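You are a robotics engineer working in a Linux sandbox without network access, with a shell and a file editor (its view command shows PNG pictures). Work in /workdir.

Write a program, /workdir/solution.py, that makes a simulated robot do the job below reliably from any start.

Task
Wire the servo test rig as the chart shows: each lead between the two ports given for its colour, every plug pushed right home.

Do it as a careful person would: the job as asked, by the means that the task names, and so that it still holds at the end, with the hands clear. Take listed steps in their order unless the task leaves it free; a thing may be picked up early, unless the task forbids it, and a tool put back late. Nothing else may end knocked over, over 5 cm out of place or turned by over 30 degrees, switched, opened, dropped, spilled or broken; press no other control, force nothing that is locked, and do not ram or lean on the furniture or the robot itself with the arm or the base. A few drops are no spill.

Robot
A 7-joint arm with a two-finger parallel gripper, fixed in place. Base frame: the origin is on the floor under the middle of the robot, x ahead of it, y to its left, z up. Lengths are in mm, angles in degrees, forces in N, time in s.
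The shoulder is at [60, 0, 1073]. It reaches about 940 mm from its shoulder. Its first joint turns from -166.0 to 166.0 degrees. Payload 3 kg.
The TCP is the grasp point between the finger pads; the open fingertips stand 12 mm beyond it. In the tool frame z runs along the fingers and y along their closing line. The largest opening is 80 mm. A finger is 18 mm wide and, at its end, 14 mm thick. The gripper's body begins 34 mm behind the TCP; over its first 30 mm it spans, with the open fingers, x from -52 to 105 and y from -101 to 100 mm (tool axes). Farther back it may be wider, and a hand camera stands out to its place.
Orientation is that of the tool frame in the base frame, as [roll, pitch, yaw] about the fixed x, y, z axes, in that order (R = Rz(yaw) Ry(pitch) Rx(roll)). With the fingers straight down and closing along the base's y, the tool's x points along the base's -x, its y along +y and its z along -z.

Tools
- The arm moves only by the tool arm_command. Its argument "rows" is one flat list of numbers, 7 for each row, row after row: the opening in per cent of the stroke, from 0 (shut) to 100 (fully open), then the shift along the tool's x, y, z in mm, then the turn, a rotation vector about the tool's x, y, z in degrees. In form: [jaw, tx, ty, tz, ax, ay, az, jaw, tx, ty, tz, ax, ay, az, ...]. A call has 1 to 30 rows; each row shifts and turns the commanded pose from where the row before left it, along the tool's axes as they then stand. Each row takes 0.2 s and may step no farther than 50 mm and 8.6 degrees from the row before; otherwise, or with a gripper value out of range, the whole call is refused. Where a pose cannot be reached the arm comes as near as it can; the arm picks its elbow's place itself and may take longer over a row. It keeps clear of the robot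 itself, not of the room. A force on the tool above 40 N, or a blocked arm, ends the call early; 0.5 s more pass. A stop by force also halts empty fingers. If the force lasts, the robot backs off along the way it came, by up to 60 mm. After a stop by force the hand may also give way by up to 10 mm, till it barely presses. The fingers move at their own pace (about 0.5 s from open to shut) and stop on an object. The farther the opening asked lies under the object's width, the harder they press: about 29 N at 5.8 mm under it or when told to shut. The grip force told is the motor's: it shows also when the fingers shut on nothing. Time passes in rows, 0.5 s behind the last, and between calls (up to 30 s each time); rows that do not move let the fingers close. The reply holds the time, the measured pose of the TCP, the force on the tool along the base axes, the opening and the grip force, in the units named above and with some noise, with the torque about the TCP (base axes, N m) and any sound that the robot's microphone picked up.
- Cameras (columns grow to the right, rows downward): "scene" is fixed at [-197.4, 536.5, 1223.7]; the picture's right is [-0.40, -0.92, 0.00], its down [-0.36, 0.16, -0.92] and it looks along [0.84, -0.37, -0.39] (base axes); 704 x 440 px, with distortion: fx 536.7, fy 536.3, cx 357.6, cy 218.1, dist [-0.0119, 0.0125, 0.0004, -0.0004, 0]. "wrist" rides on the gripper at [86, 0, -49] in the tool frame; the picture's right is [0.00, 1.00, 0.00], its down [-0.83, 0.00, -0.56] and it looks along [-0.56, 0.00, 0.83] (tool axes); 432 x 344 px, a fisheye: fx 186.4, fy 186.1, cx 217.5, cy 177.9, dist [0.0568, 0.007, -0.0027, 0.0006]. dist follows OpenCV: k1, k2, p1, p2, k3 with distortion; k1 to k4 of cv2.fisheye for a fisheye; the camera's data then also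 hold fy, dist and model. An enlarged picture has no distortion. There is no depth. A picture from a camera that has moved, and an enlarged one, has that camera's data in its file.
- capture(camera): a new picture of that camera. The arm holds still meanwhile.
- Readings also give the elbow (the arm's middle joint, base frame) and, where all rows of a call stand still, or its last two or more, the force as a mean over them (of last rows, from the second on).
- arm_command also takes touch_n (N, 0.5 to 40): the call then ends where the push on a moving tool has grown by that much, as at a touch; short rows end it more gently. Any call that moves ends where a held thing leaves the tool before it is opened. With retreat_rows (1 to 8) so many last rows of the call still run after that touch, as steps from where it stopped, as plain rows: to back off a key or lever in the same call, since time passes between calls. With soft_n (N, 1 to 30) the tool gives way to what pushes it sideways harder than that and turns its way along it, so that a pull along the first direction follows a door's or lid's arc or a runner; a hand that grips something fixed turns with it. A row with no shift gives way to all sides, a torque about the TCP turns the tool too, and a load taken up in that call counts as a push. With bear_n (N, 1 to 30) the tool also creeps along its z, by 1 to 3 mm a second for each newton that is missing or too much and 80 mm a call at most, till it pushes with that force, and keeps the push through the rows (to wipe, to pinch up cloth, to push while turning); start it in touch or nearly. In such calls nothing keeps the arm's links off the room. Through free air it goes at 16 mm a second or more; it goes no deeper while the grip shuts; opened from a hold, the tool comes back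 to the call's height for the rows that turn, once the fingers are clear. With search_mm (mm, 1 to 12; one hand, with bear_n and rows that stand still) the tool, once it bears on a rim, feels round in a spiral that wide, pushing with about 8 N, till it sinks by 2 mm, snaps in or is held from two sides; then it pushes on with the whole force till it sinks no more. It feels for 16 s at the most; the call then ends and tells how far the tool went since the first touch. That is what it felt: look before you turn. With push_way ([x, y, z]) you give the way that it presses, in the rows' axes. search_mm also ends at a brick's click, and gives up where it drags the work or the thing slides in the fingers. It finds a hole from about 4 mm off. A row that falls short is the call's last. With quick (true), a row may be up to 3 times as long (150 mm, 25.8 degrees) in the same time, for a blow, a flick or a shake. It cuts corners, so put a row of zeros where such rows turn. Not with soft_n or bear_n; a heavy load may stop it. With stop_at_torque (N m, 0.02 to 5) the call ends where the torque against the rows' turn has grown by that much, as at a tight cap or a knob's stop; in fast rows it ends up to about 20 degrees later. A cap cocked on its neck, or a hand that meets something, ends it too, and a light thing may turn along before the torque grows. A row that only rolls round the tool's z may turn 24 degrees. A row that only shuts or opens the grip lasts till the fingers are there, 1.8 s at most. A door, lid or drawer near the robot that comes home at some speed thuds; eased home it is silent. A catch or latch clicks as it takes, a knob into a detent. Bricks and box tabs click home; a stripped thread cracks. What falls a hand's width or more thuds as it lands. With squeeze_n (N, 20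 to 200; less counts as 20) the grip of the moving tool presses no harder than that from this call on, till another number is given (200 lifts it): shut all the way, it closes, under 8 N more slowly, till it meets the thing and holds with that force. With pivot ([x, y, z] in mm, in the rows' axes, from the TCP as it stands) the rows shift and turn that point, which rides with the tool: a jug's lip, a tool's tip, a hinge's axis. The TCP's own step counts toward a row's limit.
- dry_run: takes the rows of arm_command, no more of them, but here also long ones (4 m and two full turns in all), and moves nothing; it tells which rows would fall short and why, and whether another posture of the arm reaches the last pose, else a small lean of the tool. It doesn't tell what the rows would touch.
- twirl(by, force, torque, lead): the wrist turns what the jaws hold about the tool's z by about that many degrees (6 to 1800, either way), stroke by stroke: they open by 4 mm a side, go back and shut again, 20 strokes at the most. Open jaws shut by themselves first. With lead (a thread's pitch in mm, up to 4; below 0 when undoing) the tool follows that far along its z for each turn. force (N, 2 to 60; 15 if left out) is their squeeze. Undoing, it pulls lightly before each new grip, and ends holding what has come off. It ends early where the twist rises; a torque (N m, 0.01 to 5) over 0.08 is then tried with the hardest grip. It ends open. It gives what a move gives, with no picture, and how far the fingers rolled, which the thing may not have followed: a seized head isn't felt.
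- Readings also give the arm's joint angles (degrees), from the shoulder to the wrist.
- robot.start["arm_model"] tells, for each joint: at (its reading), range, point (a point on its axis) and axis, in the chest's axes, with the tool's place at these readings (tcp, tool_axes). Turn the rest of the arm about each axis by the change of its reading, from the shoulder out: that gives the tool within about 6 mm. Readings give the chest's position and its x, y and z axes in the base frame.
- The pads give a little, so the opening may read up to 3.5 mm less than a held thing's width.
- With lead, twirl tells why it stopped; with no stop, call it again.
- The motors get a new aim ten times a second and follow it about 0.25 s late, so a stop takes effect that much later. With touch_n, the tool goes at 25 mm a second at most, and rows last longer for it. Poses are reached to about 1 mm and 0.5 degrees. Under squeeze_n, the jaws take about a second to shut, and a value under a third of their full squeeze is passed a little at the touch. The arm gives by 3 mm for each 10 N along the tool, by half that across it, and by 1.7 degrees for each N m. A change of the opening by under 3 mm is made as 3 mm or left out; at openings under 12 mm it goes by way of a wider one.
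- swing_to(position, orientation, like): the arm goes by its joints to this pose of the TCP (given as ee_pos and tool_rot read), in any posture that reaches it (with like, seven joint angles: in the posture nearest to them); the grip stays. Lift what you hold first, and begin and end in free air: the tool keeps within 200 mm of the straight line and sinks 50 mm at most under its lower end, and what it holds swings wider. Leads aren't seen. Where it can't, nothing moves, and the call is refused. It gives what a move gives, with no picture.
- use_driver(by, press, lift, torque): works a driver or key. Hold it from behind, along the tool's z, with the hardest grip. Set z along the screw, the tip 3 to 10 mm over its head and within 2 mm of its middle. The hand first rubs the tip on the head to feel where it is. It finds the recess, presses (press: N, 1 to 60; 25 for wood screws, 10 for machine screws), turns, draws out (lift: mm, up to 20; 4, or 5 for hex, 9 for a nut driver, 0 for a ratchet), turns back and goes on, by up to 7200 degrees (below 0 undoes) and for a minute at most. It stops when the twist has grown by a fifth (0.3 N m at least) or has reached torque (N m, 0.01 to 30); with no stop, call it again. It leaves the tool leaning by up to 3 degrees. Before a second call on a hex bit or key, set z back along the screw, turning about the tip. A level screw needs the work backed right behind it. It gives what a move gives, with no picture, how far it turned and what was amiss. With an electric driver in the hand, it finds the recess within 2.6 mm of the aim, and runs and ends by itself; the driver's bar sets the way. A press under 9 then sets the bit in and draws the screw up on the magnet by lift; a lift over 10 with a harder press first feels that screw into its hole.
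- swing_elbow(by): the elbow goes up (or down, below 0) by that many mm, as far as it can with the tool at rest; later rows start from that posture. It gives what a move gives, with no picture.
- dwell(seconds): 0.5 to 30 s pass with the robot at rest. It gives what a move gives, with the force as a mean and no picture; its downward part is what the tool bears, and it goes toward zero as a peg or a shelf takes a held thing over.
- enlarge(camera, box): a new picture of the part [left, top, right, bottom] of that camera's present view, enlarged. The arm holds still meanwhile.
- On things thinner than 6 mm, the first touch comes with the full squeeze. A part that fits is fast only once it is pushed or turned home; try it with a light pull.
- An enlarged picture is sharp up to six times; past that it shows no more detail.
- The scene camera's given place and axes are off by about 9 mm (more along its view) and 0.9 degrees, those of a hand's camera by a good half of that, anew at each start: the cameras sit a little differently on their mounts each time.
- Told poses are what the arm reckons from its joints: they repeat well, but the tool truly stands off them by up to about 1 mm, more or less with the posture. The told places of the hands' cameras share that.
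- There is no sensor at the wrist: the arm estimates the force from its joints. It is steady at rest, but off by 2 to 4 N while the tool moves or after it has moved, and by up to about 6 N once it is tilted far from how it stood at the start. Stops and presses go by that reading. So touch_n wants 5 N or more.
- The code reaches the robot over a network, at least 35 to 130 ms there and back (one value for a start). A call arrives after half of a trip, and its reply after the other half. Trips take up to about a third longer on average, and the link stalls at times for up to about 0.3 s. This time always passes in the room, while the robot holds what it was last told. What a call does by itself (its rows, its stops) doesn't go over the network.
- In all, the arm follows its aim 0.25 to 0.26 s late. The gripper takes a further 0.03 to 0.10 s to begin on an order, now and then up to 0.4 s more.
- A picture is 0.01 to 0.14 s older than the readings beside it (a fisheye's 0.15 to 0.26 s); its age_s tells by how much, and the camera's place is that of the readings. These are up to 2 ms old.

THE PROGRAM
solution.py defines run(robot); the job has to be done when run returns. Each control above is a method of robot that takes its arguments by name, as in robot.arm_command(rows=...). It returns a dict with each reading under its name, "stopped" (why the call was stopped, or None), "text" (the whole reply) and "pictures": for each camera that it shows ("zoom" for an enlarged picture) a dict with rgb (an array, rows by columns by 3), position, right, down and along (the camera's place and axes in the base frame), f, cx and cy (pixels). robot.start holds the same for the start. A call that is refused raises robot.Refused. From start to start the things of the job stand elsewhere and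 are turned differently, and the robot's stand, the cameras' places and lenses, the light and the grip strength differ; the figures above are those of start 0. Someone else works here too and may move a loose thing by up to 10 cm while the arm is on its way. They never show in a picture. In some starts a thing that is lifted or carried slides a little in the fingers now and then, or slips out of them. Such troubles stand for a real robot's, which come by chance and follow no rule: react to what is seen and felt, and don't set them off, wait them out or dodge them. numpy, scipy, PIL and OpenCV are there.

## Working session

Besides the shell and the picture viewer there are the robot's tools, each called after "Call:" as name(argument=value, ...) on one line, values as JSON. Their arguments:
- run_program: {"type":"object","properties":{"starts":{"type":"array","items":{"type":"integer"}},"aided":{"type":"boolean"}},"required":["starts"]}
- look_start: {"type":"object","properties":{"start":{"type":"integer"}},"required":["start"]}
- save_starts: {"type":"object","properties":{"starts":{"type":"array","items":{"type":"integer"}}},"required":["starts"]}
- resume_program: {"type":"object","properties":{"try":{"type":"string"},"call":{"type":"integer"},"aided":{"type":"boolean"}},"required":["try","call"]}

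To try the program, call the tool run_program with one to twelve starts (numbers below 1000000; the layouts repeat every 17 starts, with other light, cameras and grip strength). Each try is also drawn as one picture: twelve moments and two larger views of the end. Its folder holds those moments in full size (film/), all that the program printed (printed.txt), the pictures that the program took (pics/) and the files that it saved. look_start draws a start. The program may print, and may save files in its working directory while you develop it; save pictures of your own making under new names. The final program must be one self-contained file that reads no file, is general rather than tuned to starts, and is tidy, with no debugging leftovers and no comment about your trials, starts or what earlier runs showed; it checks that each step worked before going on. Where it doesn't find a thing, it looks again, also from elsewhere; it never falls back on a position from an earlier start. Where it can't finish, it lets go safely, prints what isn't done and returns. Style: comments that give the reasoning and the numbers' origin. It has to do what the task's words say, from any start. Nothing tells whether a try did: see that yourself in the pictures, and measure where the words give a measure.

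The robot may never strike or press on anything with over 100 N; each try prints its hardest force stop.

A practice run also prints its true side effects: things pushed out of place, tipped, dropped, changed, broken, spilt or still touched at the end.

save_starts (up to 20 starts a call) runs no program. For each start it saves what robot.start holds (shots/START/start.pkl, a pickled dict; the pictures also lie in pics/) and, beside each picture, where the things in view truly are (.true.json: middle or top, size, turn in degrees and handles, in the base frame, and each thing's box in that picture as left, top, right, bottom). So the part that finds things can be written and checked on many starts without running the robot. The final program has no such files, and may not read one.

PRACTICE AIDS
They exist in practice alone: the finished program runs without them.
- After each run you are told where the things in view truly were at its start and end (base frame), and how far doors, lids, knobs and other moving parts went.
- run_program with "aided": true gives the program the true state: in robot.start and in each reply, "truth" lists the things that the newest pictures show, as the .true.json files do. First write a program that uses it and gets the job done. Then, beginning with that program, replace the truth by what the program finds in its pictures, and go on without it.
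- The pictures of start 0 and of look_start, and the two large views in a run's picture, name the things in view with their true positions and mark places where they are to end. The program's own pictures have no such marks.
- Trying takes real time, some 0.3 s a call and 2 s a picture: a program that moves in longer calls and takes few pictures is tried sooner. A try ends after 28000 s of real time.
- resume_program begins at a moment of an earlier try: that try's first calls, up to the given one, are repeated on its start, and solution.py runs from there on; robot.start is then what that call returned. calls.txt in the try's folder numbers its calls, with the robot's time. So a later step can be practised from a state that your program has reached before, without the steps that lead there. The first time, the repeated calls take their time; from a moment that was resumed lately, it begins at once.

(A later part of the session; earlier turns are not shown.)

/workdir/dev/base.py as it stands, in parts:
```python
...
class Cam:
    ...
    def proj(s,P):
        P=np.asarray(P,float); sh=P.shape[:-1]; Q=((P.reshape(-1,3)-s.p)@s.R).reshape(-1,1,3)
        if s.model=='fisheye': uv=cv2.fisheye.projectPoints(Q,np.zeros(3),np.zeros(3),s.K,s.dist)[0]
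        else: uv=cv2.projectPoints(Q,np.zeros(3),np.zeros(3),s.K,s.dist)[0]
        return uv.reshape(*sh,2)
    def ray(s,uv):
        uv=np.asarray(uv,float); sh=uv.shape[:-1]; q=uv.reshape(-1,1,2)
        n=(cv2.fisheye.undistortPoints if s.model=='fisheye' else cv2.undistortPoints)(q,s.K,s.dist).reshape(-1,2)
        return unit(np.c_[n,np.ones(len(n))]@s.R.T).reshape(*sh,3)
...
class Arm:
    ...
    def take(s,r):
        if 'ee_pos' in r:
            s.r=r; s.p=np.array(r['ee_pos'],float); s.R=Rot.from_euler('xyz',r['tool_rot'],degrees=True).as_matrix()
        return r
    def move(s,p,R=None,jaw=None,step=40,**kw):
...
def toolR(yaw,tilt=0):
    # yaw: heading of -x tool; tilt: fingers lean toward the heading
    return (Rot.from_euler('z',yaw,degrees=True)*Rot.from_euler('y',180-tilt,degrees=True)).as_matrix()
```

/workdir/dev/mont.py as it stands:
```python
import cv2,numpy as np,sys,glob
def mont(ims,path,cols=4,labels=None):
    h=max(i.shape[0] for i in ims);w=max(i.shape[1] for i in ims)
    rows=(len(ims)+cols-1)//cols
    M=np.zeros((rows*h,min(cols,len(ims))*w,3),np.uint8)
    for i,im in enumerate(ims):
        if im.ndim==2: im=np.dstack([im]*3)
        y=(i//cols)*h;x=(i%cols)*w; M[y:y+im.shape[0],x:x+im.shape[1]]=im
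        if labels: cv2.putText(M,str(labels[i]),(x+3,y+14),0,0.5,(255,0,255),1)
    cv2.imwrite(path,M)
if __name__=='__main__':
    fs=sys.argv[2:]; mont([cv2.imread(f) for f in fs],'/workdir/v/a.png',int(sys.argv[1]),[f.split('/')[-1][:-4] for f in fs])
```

View /workdir/v/a.png

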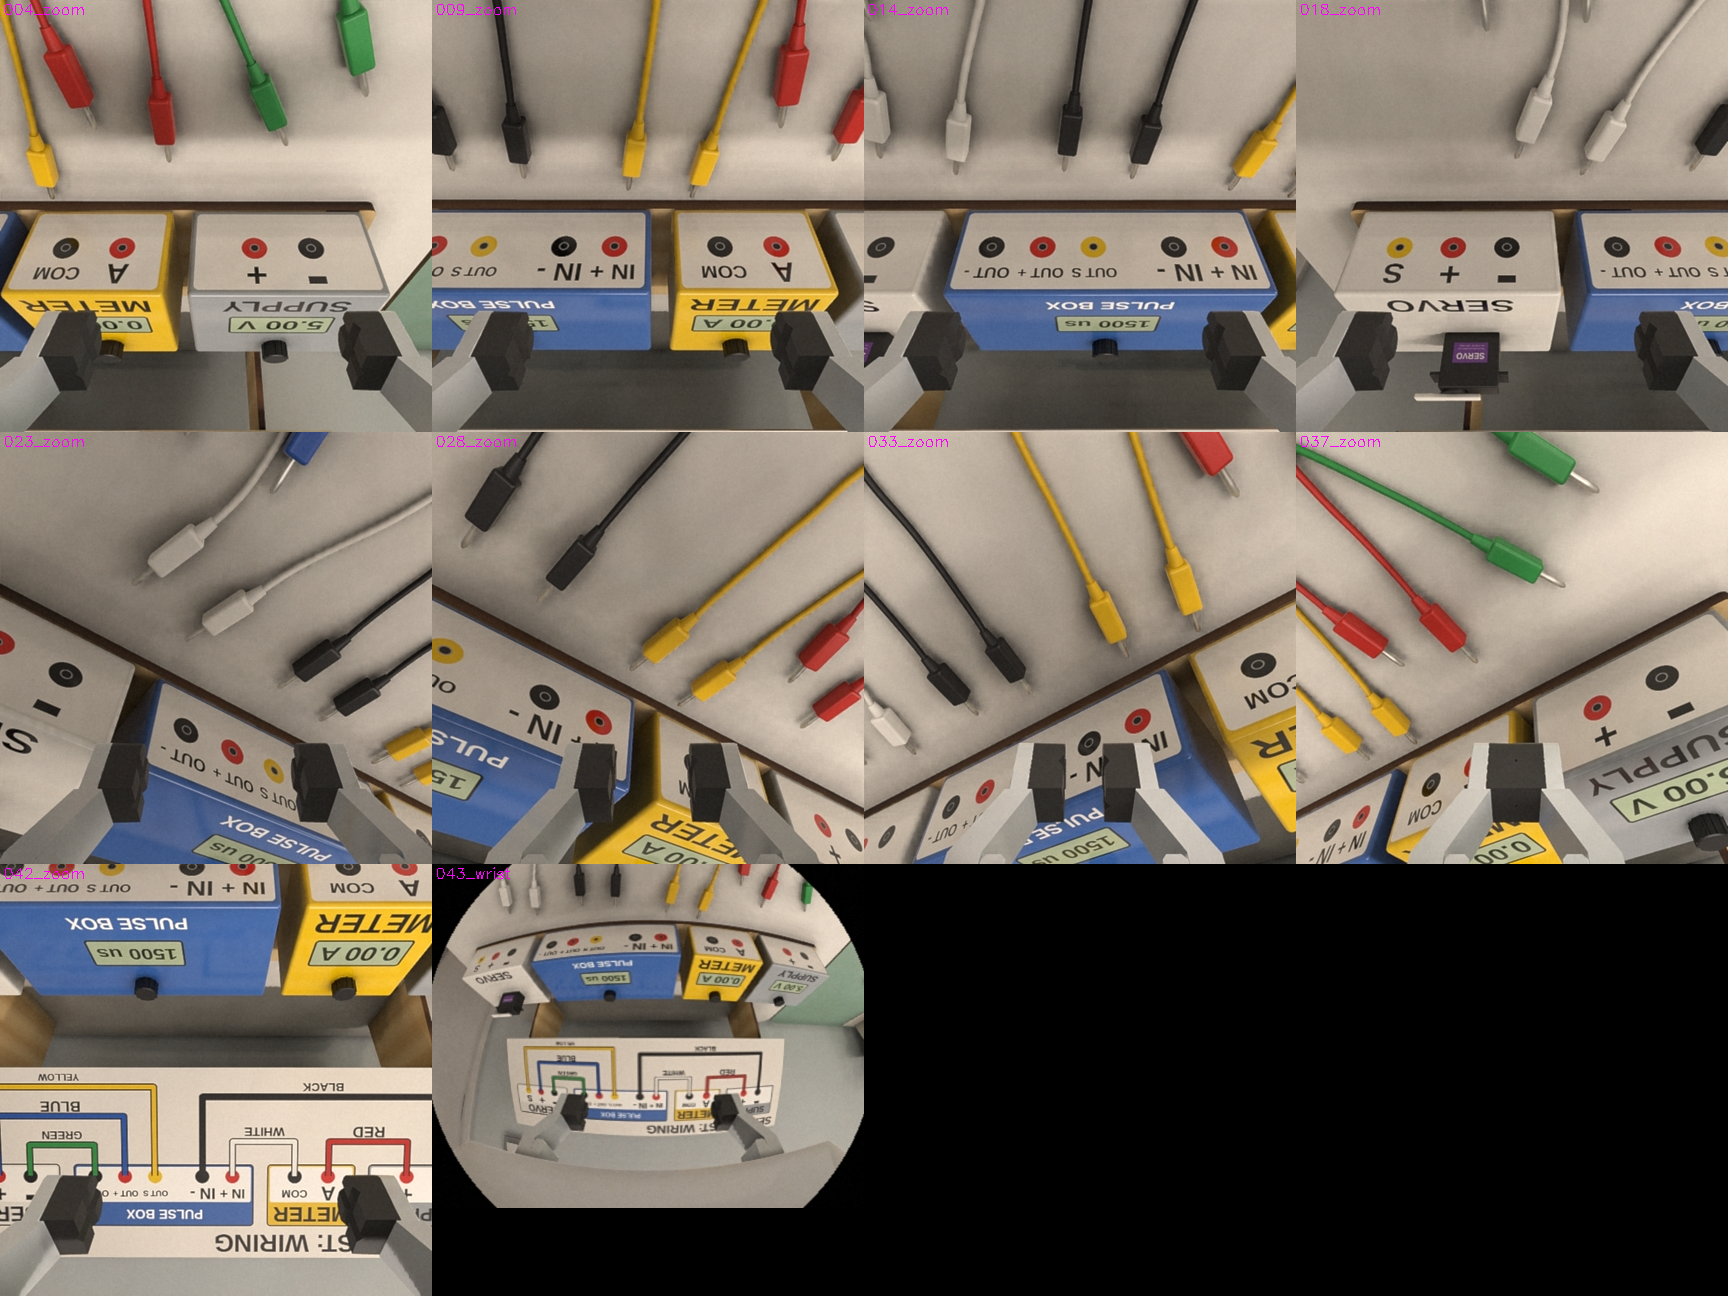

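```bash
cd /workdir; cat > dev/ba.py <<'EOF'
import sys; sys.path.insert(0,'dev')
from base import *
from mont import mont
from scipy.optimize import least_squares
from scipy import ndimage as ndi
o=pickle.load(open('runs/003_start3/out.pkl','rb'))
clicks={0:{0:(311,247),1:(254,247),2:(122,247),3:(65,247)},
1:{2:(776,246),3:(720,246),4:(614,246),5:(564,246),6:(483,246)},
2:{4:(1224,246),5:(1173,246),6:(1093,246),7:(1042,246),8:(991,246),9:(881,246)},
3:{7:(1667,246),8:(1616,246),9:(1506,246),10:(1453,246),11:(1399,247)},
4:{9:(65,674),8:(186,730),7:(232,751),6:(273,770)},
5:{5:(544,696),4:(598,722)},
6:{3:(1258,664),4:(1137,720),5:(1089,743)},
7:{0:(1661,677),1:(1597,708),3:(1431,784),4:(1361,817),5:(1332,830)}}
cams=[Cam(list(r['pictures'].values())[0]) for s,r in o]
def refine(c,uv,x=640):
    g=c.rgb[...,2].astype(np.float32)
    for it in range(3):
        d=c.ray(np.array(uv,float)); P=c.p+d*(x-c.p[0])/d[0]
        a=np.linspace(0,2*np.pi,48,endpoint=False); r=np.arange(5,11,.05)
        Q=P+r[None,:,None]*np.stack([0*a,np.cos(a),np.sin(a)],1)[:,None]
        q=c.proj(Q); v=ndi.map_coordinates(g,[q[...,1],q[...,0]],order=1)
        e=r[np.argmax(ndi.gaussian_filter1d(v,8,axis=1,order=1),1)]
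        s=least_squares(lambda s:s[0]+s[1]*np.cos(a)+s[2]*np.sin(a)-e,[8,0,0],loss='soft_l1',f_scale=.1).x
        uv=c.proj(P+[0,s[1],s[2]])
    return uv,s[0]
obs=[]
for i,d in clicks.items():
    for k,(u,v) in d.items():
        uv,r=refine(cams[i],(u%432,v%432)); obs.append((i,k,uv)); print(i,k,round(r,2),end='; ')
import copy
def corr(c,x):
    c=copy.copy(c); c.p=c.p+c.R@x[:3]; c.R=c.R@Rot.from_rotvec(np.radians(x[3:6])).as_matrix(); c.K=c.K.copy(); c.K[0,0]*=1+x[6]/100;c.K[1,1]*=1+x[6]/100; return c
def res(x,fs):
    P=x[7:].reshape(12,3)
    return np.concatenate([corr(cams[i],x).proj(P[k])-uv for i,k,uv in obs]+[x[:3]/4*.3,x[3:6]/.4*.3,[x[6]/fs]])
np.set_printoptions(precision=2,suppress=True,linewidth=150)
for fs in (10,1e-3):
    x0=np.r_[np.zeros(7),np.c_[np.full(12,640),np.linspace(70,-450,12),np.full(12,770)].ravel()]
    s=least_squares(res,x0,args=(fs,)); print(); print(s.x[:7],np.std(s.fun)); P=s.x[7:].reshape(12,3); print(P.T); print(np.diff(P[:,1]))
    print('sd',np.sqrt(np.diag(np.linalg.inv(s.jac.T@s.jac)))[:10]*np.std(s.fun))
pickle.dump([corr(c,s.x) for c in cams],open('dev/cams3.pkl','wb'))
for (st,r),c in zip(o,cams):
    R=Rot.from_euler('xyz',st['tool_rot'],degrees=True).as_matrix(); print(R.T@(c.p-st['ee_pos']),(R.T@c.R)[:,2].round(4).tolist())
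EOF
python3 dev/ba.py
```

```text
0 0 8.94; 0 1 8.88; 0 2 8.86; 0 3 8.83; 1 2 8.88; 1 3 8.86; 1 4 8.92; 1 5 8.82; 1 6 8.88; 2 4 8.92; 2 5 8.87; 2 6 8.85; 2 7 8.89; 2 8 8.87; 2 9 8.91; 3 7 8.94; 3 8 8.87; 3 9 8.86; 3 10 8.86; 3 11 8.83; 4 9 9.25; 4 8 9.25; 4 7 9.28; 4 6 9.24; 5 5 9.26; 5 4 9.29; 6 3 9.28; 6 4 9.33; 6 5 9.29; 7 0 9.35; 7 1 9.29; 7 3 9.17; 7 4 9.24; 7 5 9.21; 
[ -0.03   0.81 -10.23   0.4    0.03   0.04  -0.96] 0.1655348920555397
[[   620.94    621.01    621.19    620.97    620.66    620.61    620.68    620.83    620.89    620.73  17612.24  -8975.72]
 [    81.23     43.17    -45.94    -83.84   -154.72   -188.75   -242.94   -276.67   -310.74   -384.61  -4368.68   3648.29]
 [   782.95    782.9     782.8     782.92    783.19    783.22    783.28    783.21    783.17    783.29 -11223.34   7564.4 ]]
[  -38.07   -89.1    -37.91   -70.88   -34.03   -54.19   -33.73   -34.06   -73.88 -3984.07  8016.97]
sd [0.21 0.22 0.89 0.07 0.05 0.02 0.41 0.36 0.12 0.44]

[  0.01   0.57 -12.31   0.29   0.02   0.04  -0.  ] 0.17157741965599002
[[ 621.27  621.15  621.35  621.    620.77  620.75  620.74  620.9   620.98  620.94 1339.37  769.51]
 [  81.32   43.17  -45.93  -83.77 -154.71 -188.76 -242.9  -276.66 -310.72 -384.67 -586.05 -519.54]
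 [ 782.89  783.    782.89  783.13  783.32  783.32  783.43  783.36  783.31  783.33  276.77  678.74]]
[ -38.15  -89.1   -37.84  -70.94  -34.05  -54.14  -33.76  -34.06  -73.96 -201.38   66.51]
sd [0.21 0.21 0.19 0.05 0.05 0.02 0.   0.34 0.12 0.45]
[ 86.82   0.41 -49.39] [-0.5623, 0.0001, 0.8269]
[ 86.92  -0.07 -49.41] [-0.5624, 0.0012, 0.8268]
[ 86.66   0.44 -49.31] [-0.5623, -0.0005, 0.8269]
[ 86.87   0.29 -49.57] [-0.5622, 0.0014, 0.827]
[ 86.78   0.83 -49.05] [-0.5625, 0.0005, 0.8268]
[ 86.69   1.13 -49.35] [-0.5624, 0.0001, 0.8268]
[ 87.28  -0.14 -49.35] [-0.5623, -0.0009, 0.8269]
[ 86.97  -0.41 -49.25] [-0.5623, -0.0005, 0.8269]
[ 86.53   0.53 -49.73] [-0.5623, 0.0001, 0.8269]
[ 86.53   0.53 -49.73] [-0.5623, 0.0001, 0.8269]/workdir/dev/ba.py:41: RuntimeWarning: invalid value encountered in sqrt
  print('sd',np.sqrt(np.diag(np.linalg.inv(s.jac.T@s.jac)))[:10]*np.std(s.fun))
```

```bash
cd /workdir; cat > dev/m1.py <<'EOF'
import sys; sys.path.insert(0,'dev')
from base import *
np.set_printoptions(precision=1,suppress=True,linewidth=150)
cams=pickle.load(open('dev/cams3.pkl','rb'))
def rect(c,P):
    uv=c.proj(P).astype(np.float32); return cv2.remap(c.rgb[...,::-1].copy(),uv[...,0],uv[...,1],cv2.INTER_CUBIC)
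def tri(obs):
    A=np.zeros((3,3));b=np.zeros(3)
    for i,uv in obs:
        d=cams[i].ray(np.array(uv,float)%432); M=np.eye(3)-np.outer(d,d); A+=M;b+=M@cams[i].p
    return np.linalg.solve(A,b)
S=2.4
ys=np.arange(170,-550,-1/S); zs=np.arange(830,730,-1/S)
Y,Z=np.meshgrid(ys,zs); P=np.stack([0*Y+621,Y,Z],-1)
im=np.zeros(Y.shape+(3,),np.uint8)
for c,(a,b) in zip(cams,[(200,-60),(-60,-200),(-200,-330),(-330,-600)]):
    m=(Y<a)&(Y>=b); im[m]=rect(c,P)[m]
for z in range(740,830,10): cv2.line(im,(0,int((830-z)*S)),(40,int((830-z)*S)),(255,0,255)); cv2.putText(im,str(z),(0,int((830-z)*S)),0,.35,(255,0,0))
# top plane
xs=np.arange(760,600,-1/S); Y,X=np.meshgrid(ys,xs); P=np.stack([X,Y,0*Y+816],-1)
im2=rect(cams[9],P)
for x in range(600,760,20): cv2.putText(im2,str(x),(0,int((760-x)*S)),0,.35,(255,0,0))
# plugs
S=6
Y,X=np.meshgrid(np.arange(20,-52,-1/S),np.arange(590,510,-1/S))
ps=[rect(cams[i],np.stack([X,Y,0*Y+z],-1)) for i,z in ((0,746),(7,746),(0,752),(7,752))]
im3=np.hstack(ps)
for x in range(510,590,10): cv2.line(im3,(0,int((590-x)*S)),(2000,int((590-x)*S)),(255,0,255)); cv2.putText(im3,str(x),(0,int((590-x)*S)),0,.35,(255,0,0))
cv2.imwrite('v/a.png',np.vstack([im,im2,im3]))
for k,uv in ((10,(1453-1296,246)),(11,(1399-1296,247))):
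    c=cams[3]; d=c.ray(np.array(uv,float)); print(c.p+d*(621-c.p[0])/d[0])
print('knob',tri([(2,(1104,345)),(8,(146,992))]))
EOF
python3 dev/m1.py
```

```text
[ 621.  -420.6  782.7]
[ 621.  -456.9  783.4]
knob [ 711.8 -233.9  818.5]
```

View /workdir/v/a.png

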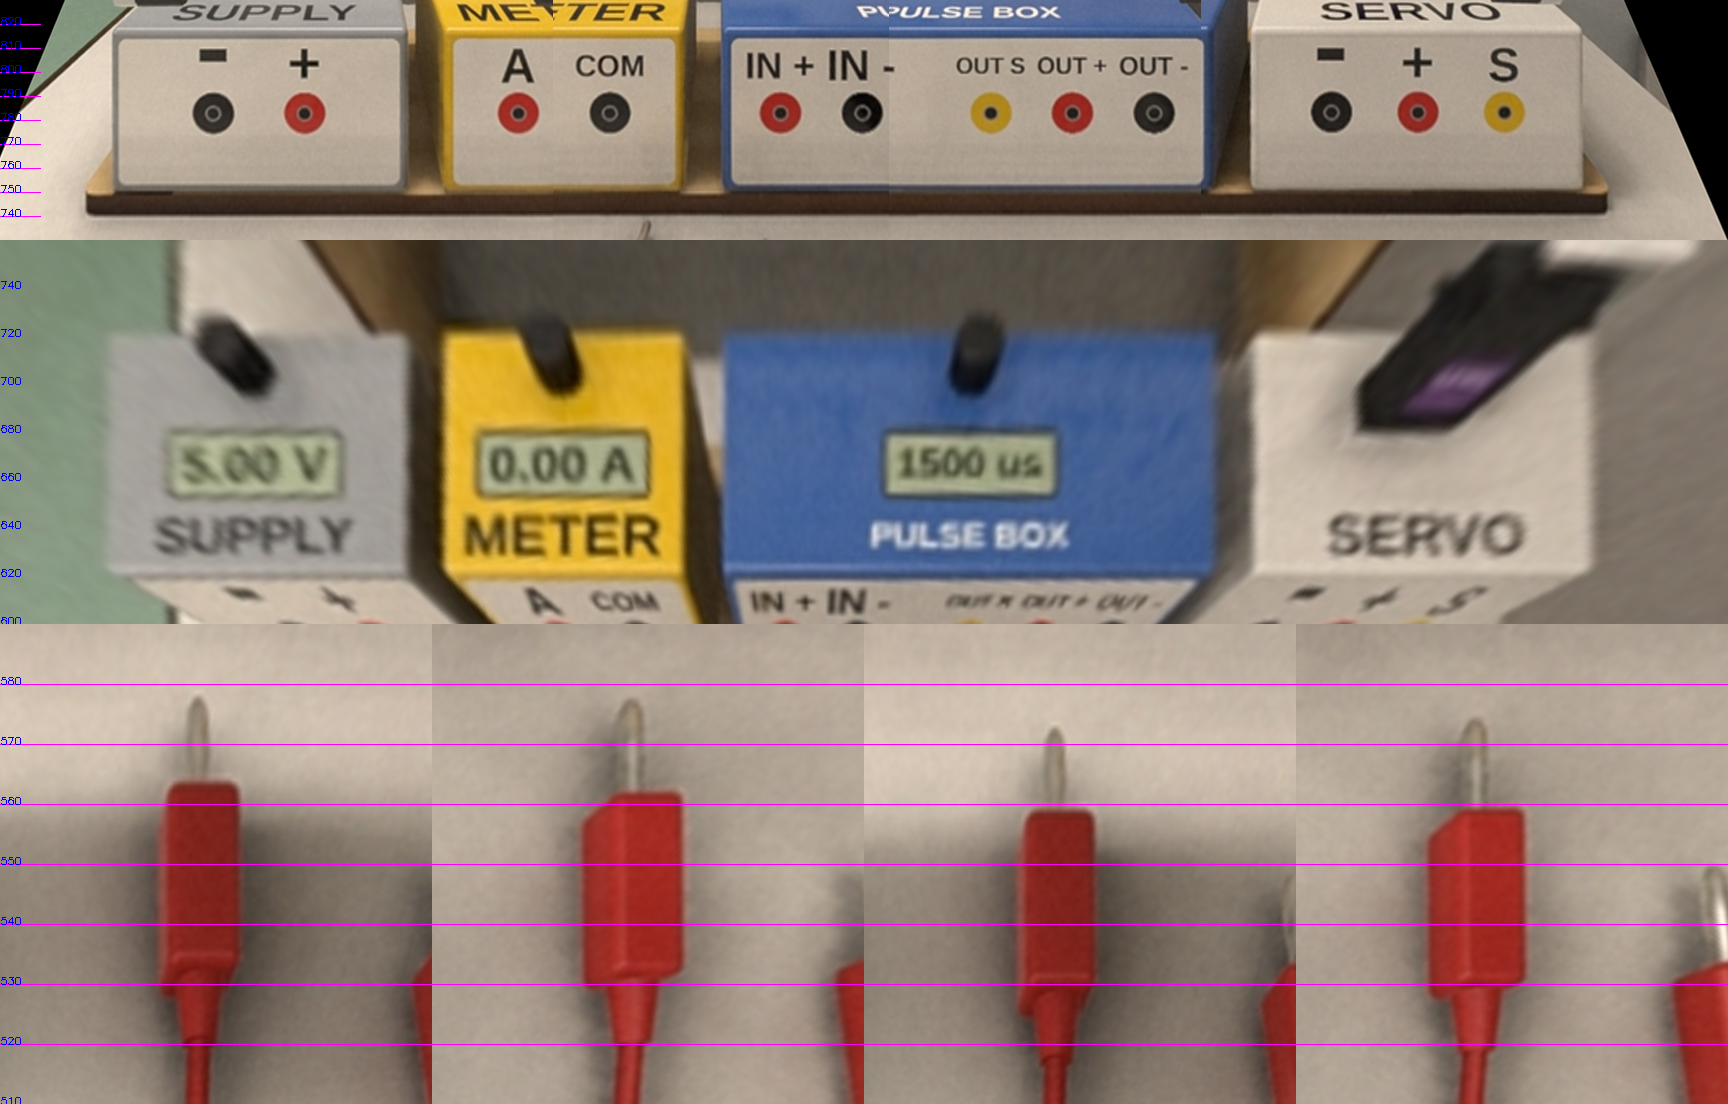

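```bash
cd /workdir; cat > dev/e1.py <<'EOF'
U=np.array([0,38,127,165,236,270,324,358,392,466,502,538.])
def run(robot):
    a=Arm(robot); out=[]
    def pose(t): print(t,a.r['time_s'],a.r['ee_pos'],a.r['tool_rot'],a.r['force'],a.r['opening'],a.r['finger_force'],a.r['stopped'],[k+':'+str(a.r[k]) for k in a.r if k not in robot.start and 'allow' not in k])
    def pic(box=[157,130,277,250],cam='wrist'):
        r=robot.enlarge(camera=cam,box=box); out.append((a.r,r)); return r
    done=[]
    for col,k,off in (('red',2,(0,0)),('red',1,(1,0)),('green',8,(0,1)),('green',9,(2,-2))):
        tr=pic([150,200,550,440],'scene')['truth']
        t=[t for t in tr if t['name']==col+' test plug' and t['centre'][2]<770][-1 if col=='green' else 0]; print(t)
        h=t['yaw']+90; d=np.array([np.cos(np.radians(h)),np.sin(np.radians(h)),0]); c=np.array(t['centre'])-7*d
        a.move([c[0],c[1],830],toolR(h),jaw=35)
        a.move([c[0],c[1],765],toolR(h)); a.move([c[0],c[1],753],toolR(h)); pose('down')
        a.take(robot.arm_command(rows=[0,0,0,0,0,0,0])); a.jaw=0; pose('shut'); pic()
        a.move([c[0]-10,c[1],830],toolR(h),step=20); pose('up')
        y=81.2-U[k]+off[0]; z=790+off[1]
        a.move([560,y,830],toolR(0),step=20); pose('over')
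        a.move([621-36-8,y,z],toolR(0),step=20); pose('front'); 
        a.move([621-36-4,y,z],toolR(0),step=20); pose('front'); pic()
        if k==2:
            for i in range(13):
                a.take(robot.arm_command(rows=[0,-2,0,0,0,0,0])); pose('in')
                if abs(a.r['force'][0])>25: break
        else:
            a.take(robot.arm_command(rows=[0,-2,0,0,0,0,0]*5,touch_n=6)); pose('touch'); pic()
            a.take(robot.arm_command(rows=[0,0,0,0,0,0,0]*5,bear_n=25,search_mm=4,push_way=[-1,0,0])); pose('search')
        pic()
        a.take(robot.arm_command(rows=[24,0,0,0,0,0,0])); a.jaw=24; pose('open')
        a.move(a.p+[-3,0,50]); pic([157,80,277,200])
    pic([150,200,550,440],'scene')
    pickle.dump(out,open('out.pkl','wb'))
EOF
cat dev/base.py dev/e1.py > solution.py
```

```text
(no output)
```

Call:
run_program(starts=[3], aided=true)

```text
start 3: the program ran to its end; ended at 89 s after 83 calls; force stops 3, the hardest at 63 N; side effects: none; picture: runs/004_start3/film.png
truly, at the start (base frame, mm): green test lead middle [409.0, 1.0, 745.0]; green test plug middle [506.0, 86.0, 746.0], turned -63.0 degrees; green test plug middle [539.0, 48.0, 746.0], turned -63.0 degrees; red test lead middle [410.0, -30.0, 744.0]; red test plug middle [550.0, -13.0, 746.0], turned -90.0 degrees; red test plug middle [525.0, -58.0, 746.0], turned -82.0 degrees; yellow test lead middle [452.0, -97.0, 742.0]; yellow test plug middle [585.0, -97.0, 746.0], turned -100.0 degrees; yellow test plug middle [577.0, -142.0, 746.0], turned -100.0 degrees; black test lead middle [435.0, -217.0, 742.0]; black test plug middle [566.0, -213.0, 746.0], turned -99.0 degrees; black test plug middle [559.0, -258.0, 746.0], turned -99.0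 degrees; white test lead middle [431.0, -315.0, 743.0]; white test plug middle [563.0, -326.0, 746.0], turned -108.0 degrees; white test plug middle [549.0, -370.0, 746.0], turned -108.0 degrees; blue test lead middle [341.0, -381.0, 742.0]
truly, at the end (base frame, mm): green test lead middle [471.0, -286.0, 765.0]; green test plug middle [607.0, -385.0, 783.0], turned -90.0 degrees; green test plug middle [542.0, -139.0, 751.0], turned -54.0 degrees; red test lead middle [544.0, -83.0, 772.0]; red test plug middle [609.0, -46.0, 783.0], turned -90.0 degrees; red test plug middle [608.0, 43.0, 783.0], turned -89.0 degrees; yellow test lead middle [463.0, -122.0, 742.0]; yellow test plug middle [594.0, -92.0, 746.0], turned -87.0 degrees; yellow test plug middle [594.0, -142.0, 746.0], turned -92.0 degrees; black test lead middle [435.0, -221.0, 742.0]; black test plug middle [566.0, -213.0, 746.0], turned -98.0 degrees; black test plug middle [559.0, -258.0, 746.0], turned -98.0 degrees; white test lead middle [431.0, -315.0, 743.0]; white test plug middle [563.0, -326.0, 746.0], turned -108.0 degrees; white test plug middle [549.0, -370.0, 746.0], turned -108.0 degrees; blue test lead middle [341.0, -381.0, 742.0]
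ed in row 3: the force on the tool passed its limit at 62 N (the readings are from after the stop); the commanded pose is now the measured one ['stops so far:3, the hardest at 63 N', 'stopped in row 3:the force on the tool passed its limit at 62 N (the readings are from after the stop); the commanded pose is now the measured one']
touch 58.7 [576.0, -184.6, 798.8] [179.1, -1.1, -172.5] [-0.7, 10.9, 0.1] 11.5 36.1 None ['stops so far:3, the hardest at 63 N']
search 62.2 [586.6, -172.4, 798.2] [178.8, -1.4, -172.7] [-7.2, 3.3, -0.8] 11.1 36.2 None ['mean force:[-6.65, 7.72, -0.3]', 'the tool went since the first touch:[-0.1, 10.3, 0.9]', 'stops so far:3, the hardest at 63 N']
open 64.1 [586.2, -171.5, 797.4] [178.8, -1.4, -172.6] [-1.5, 1.5, 0.8] 19.2 0.7 None ['mean force:[-1.32, 2.25, 0.7]', 'stops so far:3, the hardest at 63 N']
{'name': 'green test plug', 'centre': [488.0, 51.0, 746.0], 'size': [12.0, 12.0, 57.0], 'yaw': -30.0, 'tilt': 90, 'foot_top_z': [740.0, 752.0]}
down 69.1 [484.7, 45.0, 753.2] [179.9, -0.2, -119.8] [-0.1, 0.2, 1.5] 28.1 0.1 None ['stops so far:3, the hardest at 63 N']
shut 70.1 [484.4, 45.0, 753.2] [-179.8, 0.2, -119.8] [-0.2, 0.2, 1.8] 11.1 36.2 None ['mean force:[-0.07, 0.18, 1.76]', 'stops so far:3, the hardest at 63 N']
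up 71.6 [474.7, 45.3, 829.5] [179.9, -0.2, -120.3] [0.0, 0.7, 0.4] 11.1 35.9 None ['stops so far:3, the hardest at 63 N']
over 76.7 [560.4, -383.0, 828.8] [-179.9, 0.0, -179.8] [-0.5, 0.6, 1.1] 11.1 35.9 None ['stops so far:3, the hardest at 63 N']
front 77.9 [577.3, -381.9, 788.2] [-179.9, 0.0, -179.8] [-0.6, 0.8, 1.3] 11.1 35.9 None ['stops so far:3, the hardest at 63 N']
front 78.7 [580.1, -382.8, 788.2] [179.6, -0.2, 179.7] [1.3, 0.8, 1.0] 11.1 36.4 None ['stops so far:3, the hardest at 63 N']
touch 80.4 [590.9, -383.0, 788.9] [179.6, -0.2, 179.7] [-0.1, 1.0, -0.2] 11.1 36.3 None ['stops so far:3, the hardest at 63 N']
search 86.7 [611.7, -385.2, 789.9] [179.4, 0.6, -180.0] [-4.2, 1.7, 0.9] 11.1 35.6 stopped in row 5: it sank and bears again, or is held from two sides; the commanded pose is now the measured one ['mean force:[-8.56, 2.01, 0.88]', 'the tool went since the first touch:[13.9, -2.3, 2.0]', 'stops so far:3, the hardest at 63 N', 'stopped in row 5:it sank and bears again, or is held from two sides; the commanded pose is now the measured one']
open 88.1 [611.5, -385.4, 790.1] [179.6, 0.2, -180.0] [-2.7, 0.5, 2.2] 19.2 0.1 None ['mean force:[-3.15, 0.8, 1.69]', 'stops so far:3, the hardest at 63 N']
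```

```bash
cd /workdir; cat runs/004_start3/printed.txt | cut -c1-330 | head -42; ls runs/004_start3/pics/*.png | wc -l
```

```text
{'name': 'red test plug', 'centre': [550.0, -13.0, 746.0], 'size': [12.0, 12.0, 57.0], 'yaw': -90.0, 'tilt': 90, 'foot_top_z': [740.0, 752.0]}
down 4.3 [542.9, -13.3, 752.6] [179.9, 0.2, -179.9] [-1.0, 0.3, 0.4] 28.1 0.1 None []
shut 5.3 [542.9, -13.4, 752.9] [-180.0, -0.1, -180.0] [0.0, 1.0, 1.0] 11.1 36.2 None ['mean force:[-0.62, 0.59, 0.85]']
up 6.8 [532.6, -13.5, 829.2] [180.0, 0.1, -180.0] [0.2, -0.3, -0.4] 11.1 35.4 None []
over 8.0 [559.8, -45.8, 830.6] [180.0, 0.1, -180.0] [-1.5, 2.2, -1.2] 11.1 36.3 None []
front 9.2 [577.5, -45.4, 790.1] [180.0, 0.0, -180.0] [-1.3, 0.4, 1.9] 11.1 36.2 None []
front 10.0 [580.3, -46.0, 790.5] [180.0, 0.0, -180.0] [-1.4, 0.0, 1.3] 11.1 35.9 None []
in 10.9 [582.4, -46.4, 790.0] [180.0, 0.0, 179.9] [-1.2, -0.4, 1.0] 11.1 35.5 None []
in 11.7 [584.5, -45.5, 789.7] [-180.0, -0.1, 180.0] [-0.7, -0.2, 0.5] 11.1 35.7 None []
in 12.5 [586.6, -45.8, 789.8] [-180.0, 0.0, 179.9] [-0.8, 0.3, 0.8] 11.1 36.3 None []
in 13.3 [588.4, -45.7, 789.7] [-180.0, 0.0, 179.9] [-1.8, 0.6, 0.9] 11.1 36.3 None []
in 14.1 [590.3, -46.2, 789.1] [-180.0, -0.1, 179.9] [-3.2, 0.8, -0.2] 11.1 36.3 None []
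in 14.9 [591.6, -46.0, 789.2] [-180.0, -0.2, 180.0] [-4.6, 1.1, -1.2] 11.1 36.4 None []
in 15.7 [592.7, -46.2, 789.2] [-180.0, -0.3, 179.9] [-7.1, 0.5, -0.3] 11.1 36.0 None []
in 16.5 [596.6, -46.1, 789.1] [-180.0, -0.3, 179.9] [-3.1, 0.0, -3.0] 11.1 35.7 None []
in 17.3 [597.7, -46.0, 789.2] [-180.0, -0.3, 180.0] [-5.5, 0.9, -1.5] 11.1 36.2 None []
in 18.1 [598.4, -46.2, 789.1] [-180.0, -0.3, 179.9] [-8.7, 0.7, 0.0] 11.1 35.8 None []
in 18.9 [599.1, -46.0, 789.1] [-180.0, -0.4, 179.9] [-11.6, 0.0, 1.6] 11.1 35.7 None []
in 19.7 [600.0, -46.3, 789.3] [179.9, -0.4, -180.0] [-14.5, 1.0, 3.0] 11.1 35.9 None []
in 20.5 [603.7, -46.0, 789.2] [-180.0, -0.4, 179.9] [-8.1, 0.7, 0.1] 11.1 35.4 None ['heard:snap']
open 22.3 [603.7, -46.0, 789.2] [-180.0, -0.4, 179.9] [-0.1, 0.6, 0.5] 19.2 0.2 None ['mean force:[-0.39, 0.54, 0.37]']
{'name': 'red test plug', 'centre': [556.0, -74.0, 746.0], 'size': [12.0, 12.0, 57.0], 'yaw': -81.0, 'tilt': 88, 'foot_top_z': [739.0, 754.0]}
down 26.3 [549.6, -75.1, 755.5] [-179.6, 0.2, -171.0] [-3.8, 3.5, 10.5] 27.8 0.0 None []
shut 27.3 [550.0, -75.6, 755.8] [-179.4, 0.4, -171.1] [-0.9, 1.3, 6.6] 11.1 36.6 None ['mean force:[-1.54, 1.55, 6.77]']
up 28.8 [538.2, -74.9, 827.4] [179.8, -0.2, -171.0] [-0.5, 0.8, -1.0] 11.1 35.8 None []
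over 30.8 [559.9, 44.2, 830.3] [179.8, -0.4, -179.6] [0.0, -0.4, 1.8] 11.1 36.3 None []
front 32.0 [577.1, 44.1, 790.4] [-179.9, 0.1, 179.9] [2.0, 0.1, 0.4] 11.1 36.1 None []
front 32.8 [579.8, 44.0, 789.8] [-179.8, 0.1, 179.8] [-3.3, -0.3, 0.4] 11.1 35.7 None []
touch 34.0 [582.3, 43.6, 789.6] [-179.9, 0.2, -180.0] [2.3, 0.0, -0.7] 11.1 36.4 stopped in row 3: the force on the tool changed by as much as was asked; the commanded pose now lies on the row's line, as far along as the tool got ["stopped in row 3:the force on the tool changed by as much as was asked; the commanded pose now lie
search 40.9 [591.4, 43.1, 791.6] [-179.9, -1.6, -180.0] [-1.5, 0.2, 0.7] 11.1 36.1 stopped in row 5: it sank and bears again, or is held from two sides; the commanded pose is now the measured one ['mean force:[-9.42, -1.77, 1.17]', 'the tool went since the first touch:[7.9, -0.5, 2.1]', 'heard:snap', 'stopped in row 5:it sank an
open 42.0 [591.4, 43.1, 791.6] [-179.9, -1.6, -180.0] [-1.1, 0.4, -0.1] 19.2 0.0 None ['mean force:[-1.12, 0.42, -0.01]']
{'name': 'green test plug', 'centre': [539.0, 48.0, 746.0], 'size': [12.0, 12.0, 57.0], 'yaw': -63.0, 'tilt': 90, 'foot_top_z': [740.0, 752.0]}
down 46.4 [533.1, 44.4, 752.4] [-180.0, 0.0, -153.0] [1.2, 0.4, -1.3] 28.1 0.0 None []
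shut 47.4 [532.9, 44.5, 752.3] [-180.0, 0.0, -153.0] [1.4, 0.3, -1.2] 11.1 36.1 None ['mean force:[1.31, 0.35, -1.14]']
up 48.9 [522.5, 44.2, 830.0] [-180.0, 0.0, -153.0] [0.4, 0.6, -0.9] 11.1 36.4 None []
over 53.2 [550.4, -174.1, 820.9] [179.8, -0.4, -170.9] [0.5, 9.0, -1.2] 11.5 35.6 stopped in row 14: the force on the tool passed its limit at 52 N (the readings are from after the stop); the commanded pose is now the measured one ['stops so far:1, the hardest at 52 N', 'stopped in row 14:the force on the tool passed its limit a
front 55.3 [559.9, -180.0, 806.4] [179.4, -1.0, -171.7] [1.9, 11.0, -1.6] 11.5 36.2 stopped in row 4: the force on the tool passed its limit at 63 N (the readings are from after the stop); the commanded pose is now the measured one ['stops so far:2, the hardest at 63 N', 'stopped in row 4:the force on the tool passed its limit a
front 57.0 [566.4, -186.7, 798.4] [179.2, -1.2, -172.4] [0.4, 12.8, 0.5] 11.5 36.8 stopped in row 3: the force on the tool passed its limit at 62 N (the readings are from after the stop); the commanded pose is now the measured one ['stops so far:3, the hardest at 63 N', 'stopped in row 3:the force on the tool passed its limit at
touch 58.7 [576.0, -184.6, 798.8] [179.1, -1.1, -172.5] [-0.7, 10.9, 0.1] 11.5 36.1 None ['stops so far:3, the hardest at 63 N']
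search 62.2 [586.6, -172.4, 798.2] [178.8, -1.4, -172.7] [-7.2, 3.3, -0.8] 11.1 36.2 None ['mean force:[-6.65, 7.72, -0.3]', 'the tool went since the first touch:[-0.1, 10.3, 0.9]', 'stops so far:3, the hardest at 63 N']
open 64.1 [586.2, -171.5, 797.4] [178.8, -1.4, -172.6] [-1.5, 1.5, 0.8] 19.2 0.7 None ['mean force:[-1.32, 2.25, 0.7]', 'stops so far:3, the hardest at 63 N']
{'name': 'green test plug', 'centre': [488.0, 51.0, 746.0], 'size': [12.0, 12.0, 57.0], 'yaw': -30.0, 'tilt': 90, 'foot_top_z': [740.0, 752.0]}
26
```

```bash
cd /workdir; python3 -c "
import sys; sys.path.insert(0,'dev')
from base import *
from mont import mont
o=pickle.load(open('runs/004_start3/out.pkl','rb'))
ims=[r['pictures']['zoom']['rgb'][...,::-1] for s,r in o]
mont([i for i in ims if i.shape[1]==432],'v/a.png',4)
mont([i for i in ims if i.shape[1]!=432][1:],'v/b.png',2)
"
```

```text
(no output)
```

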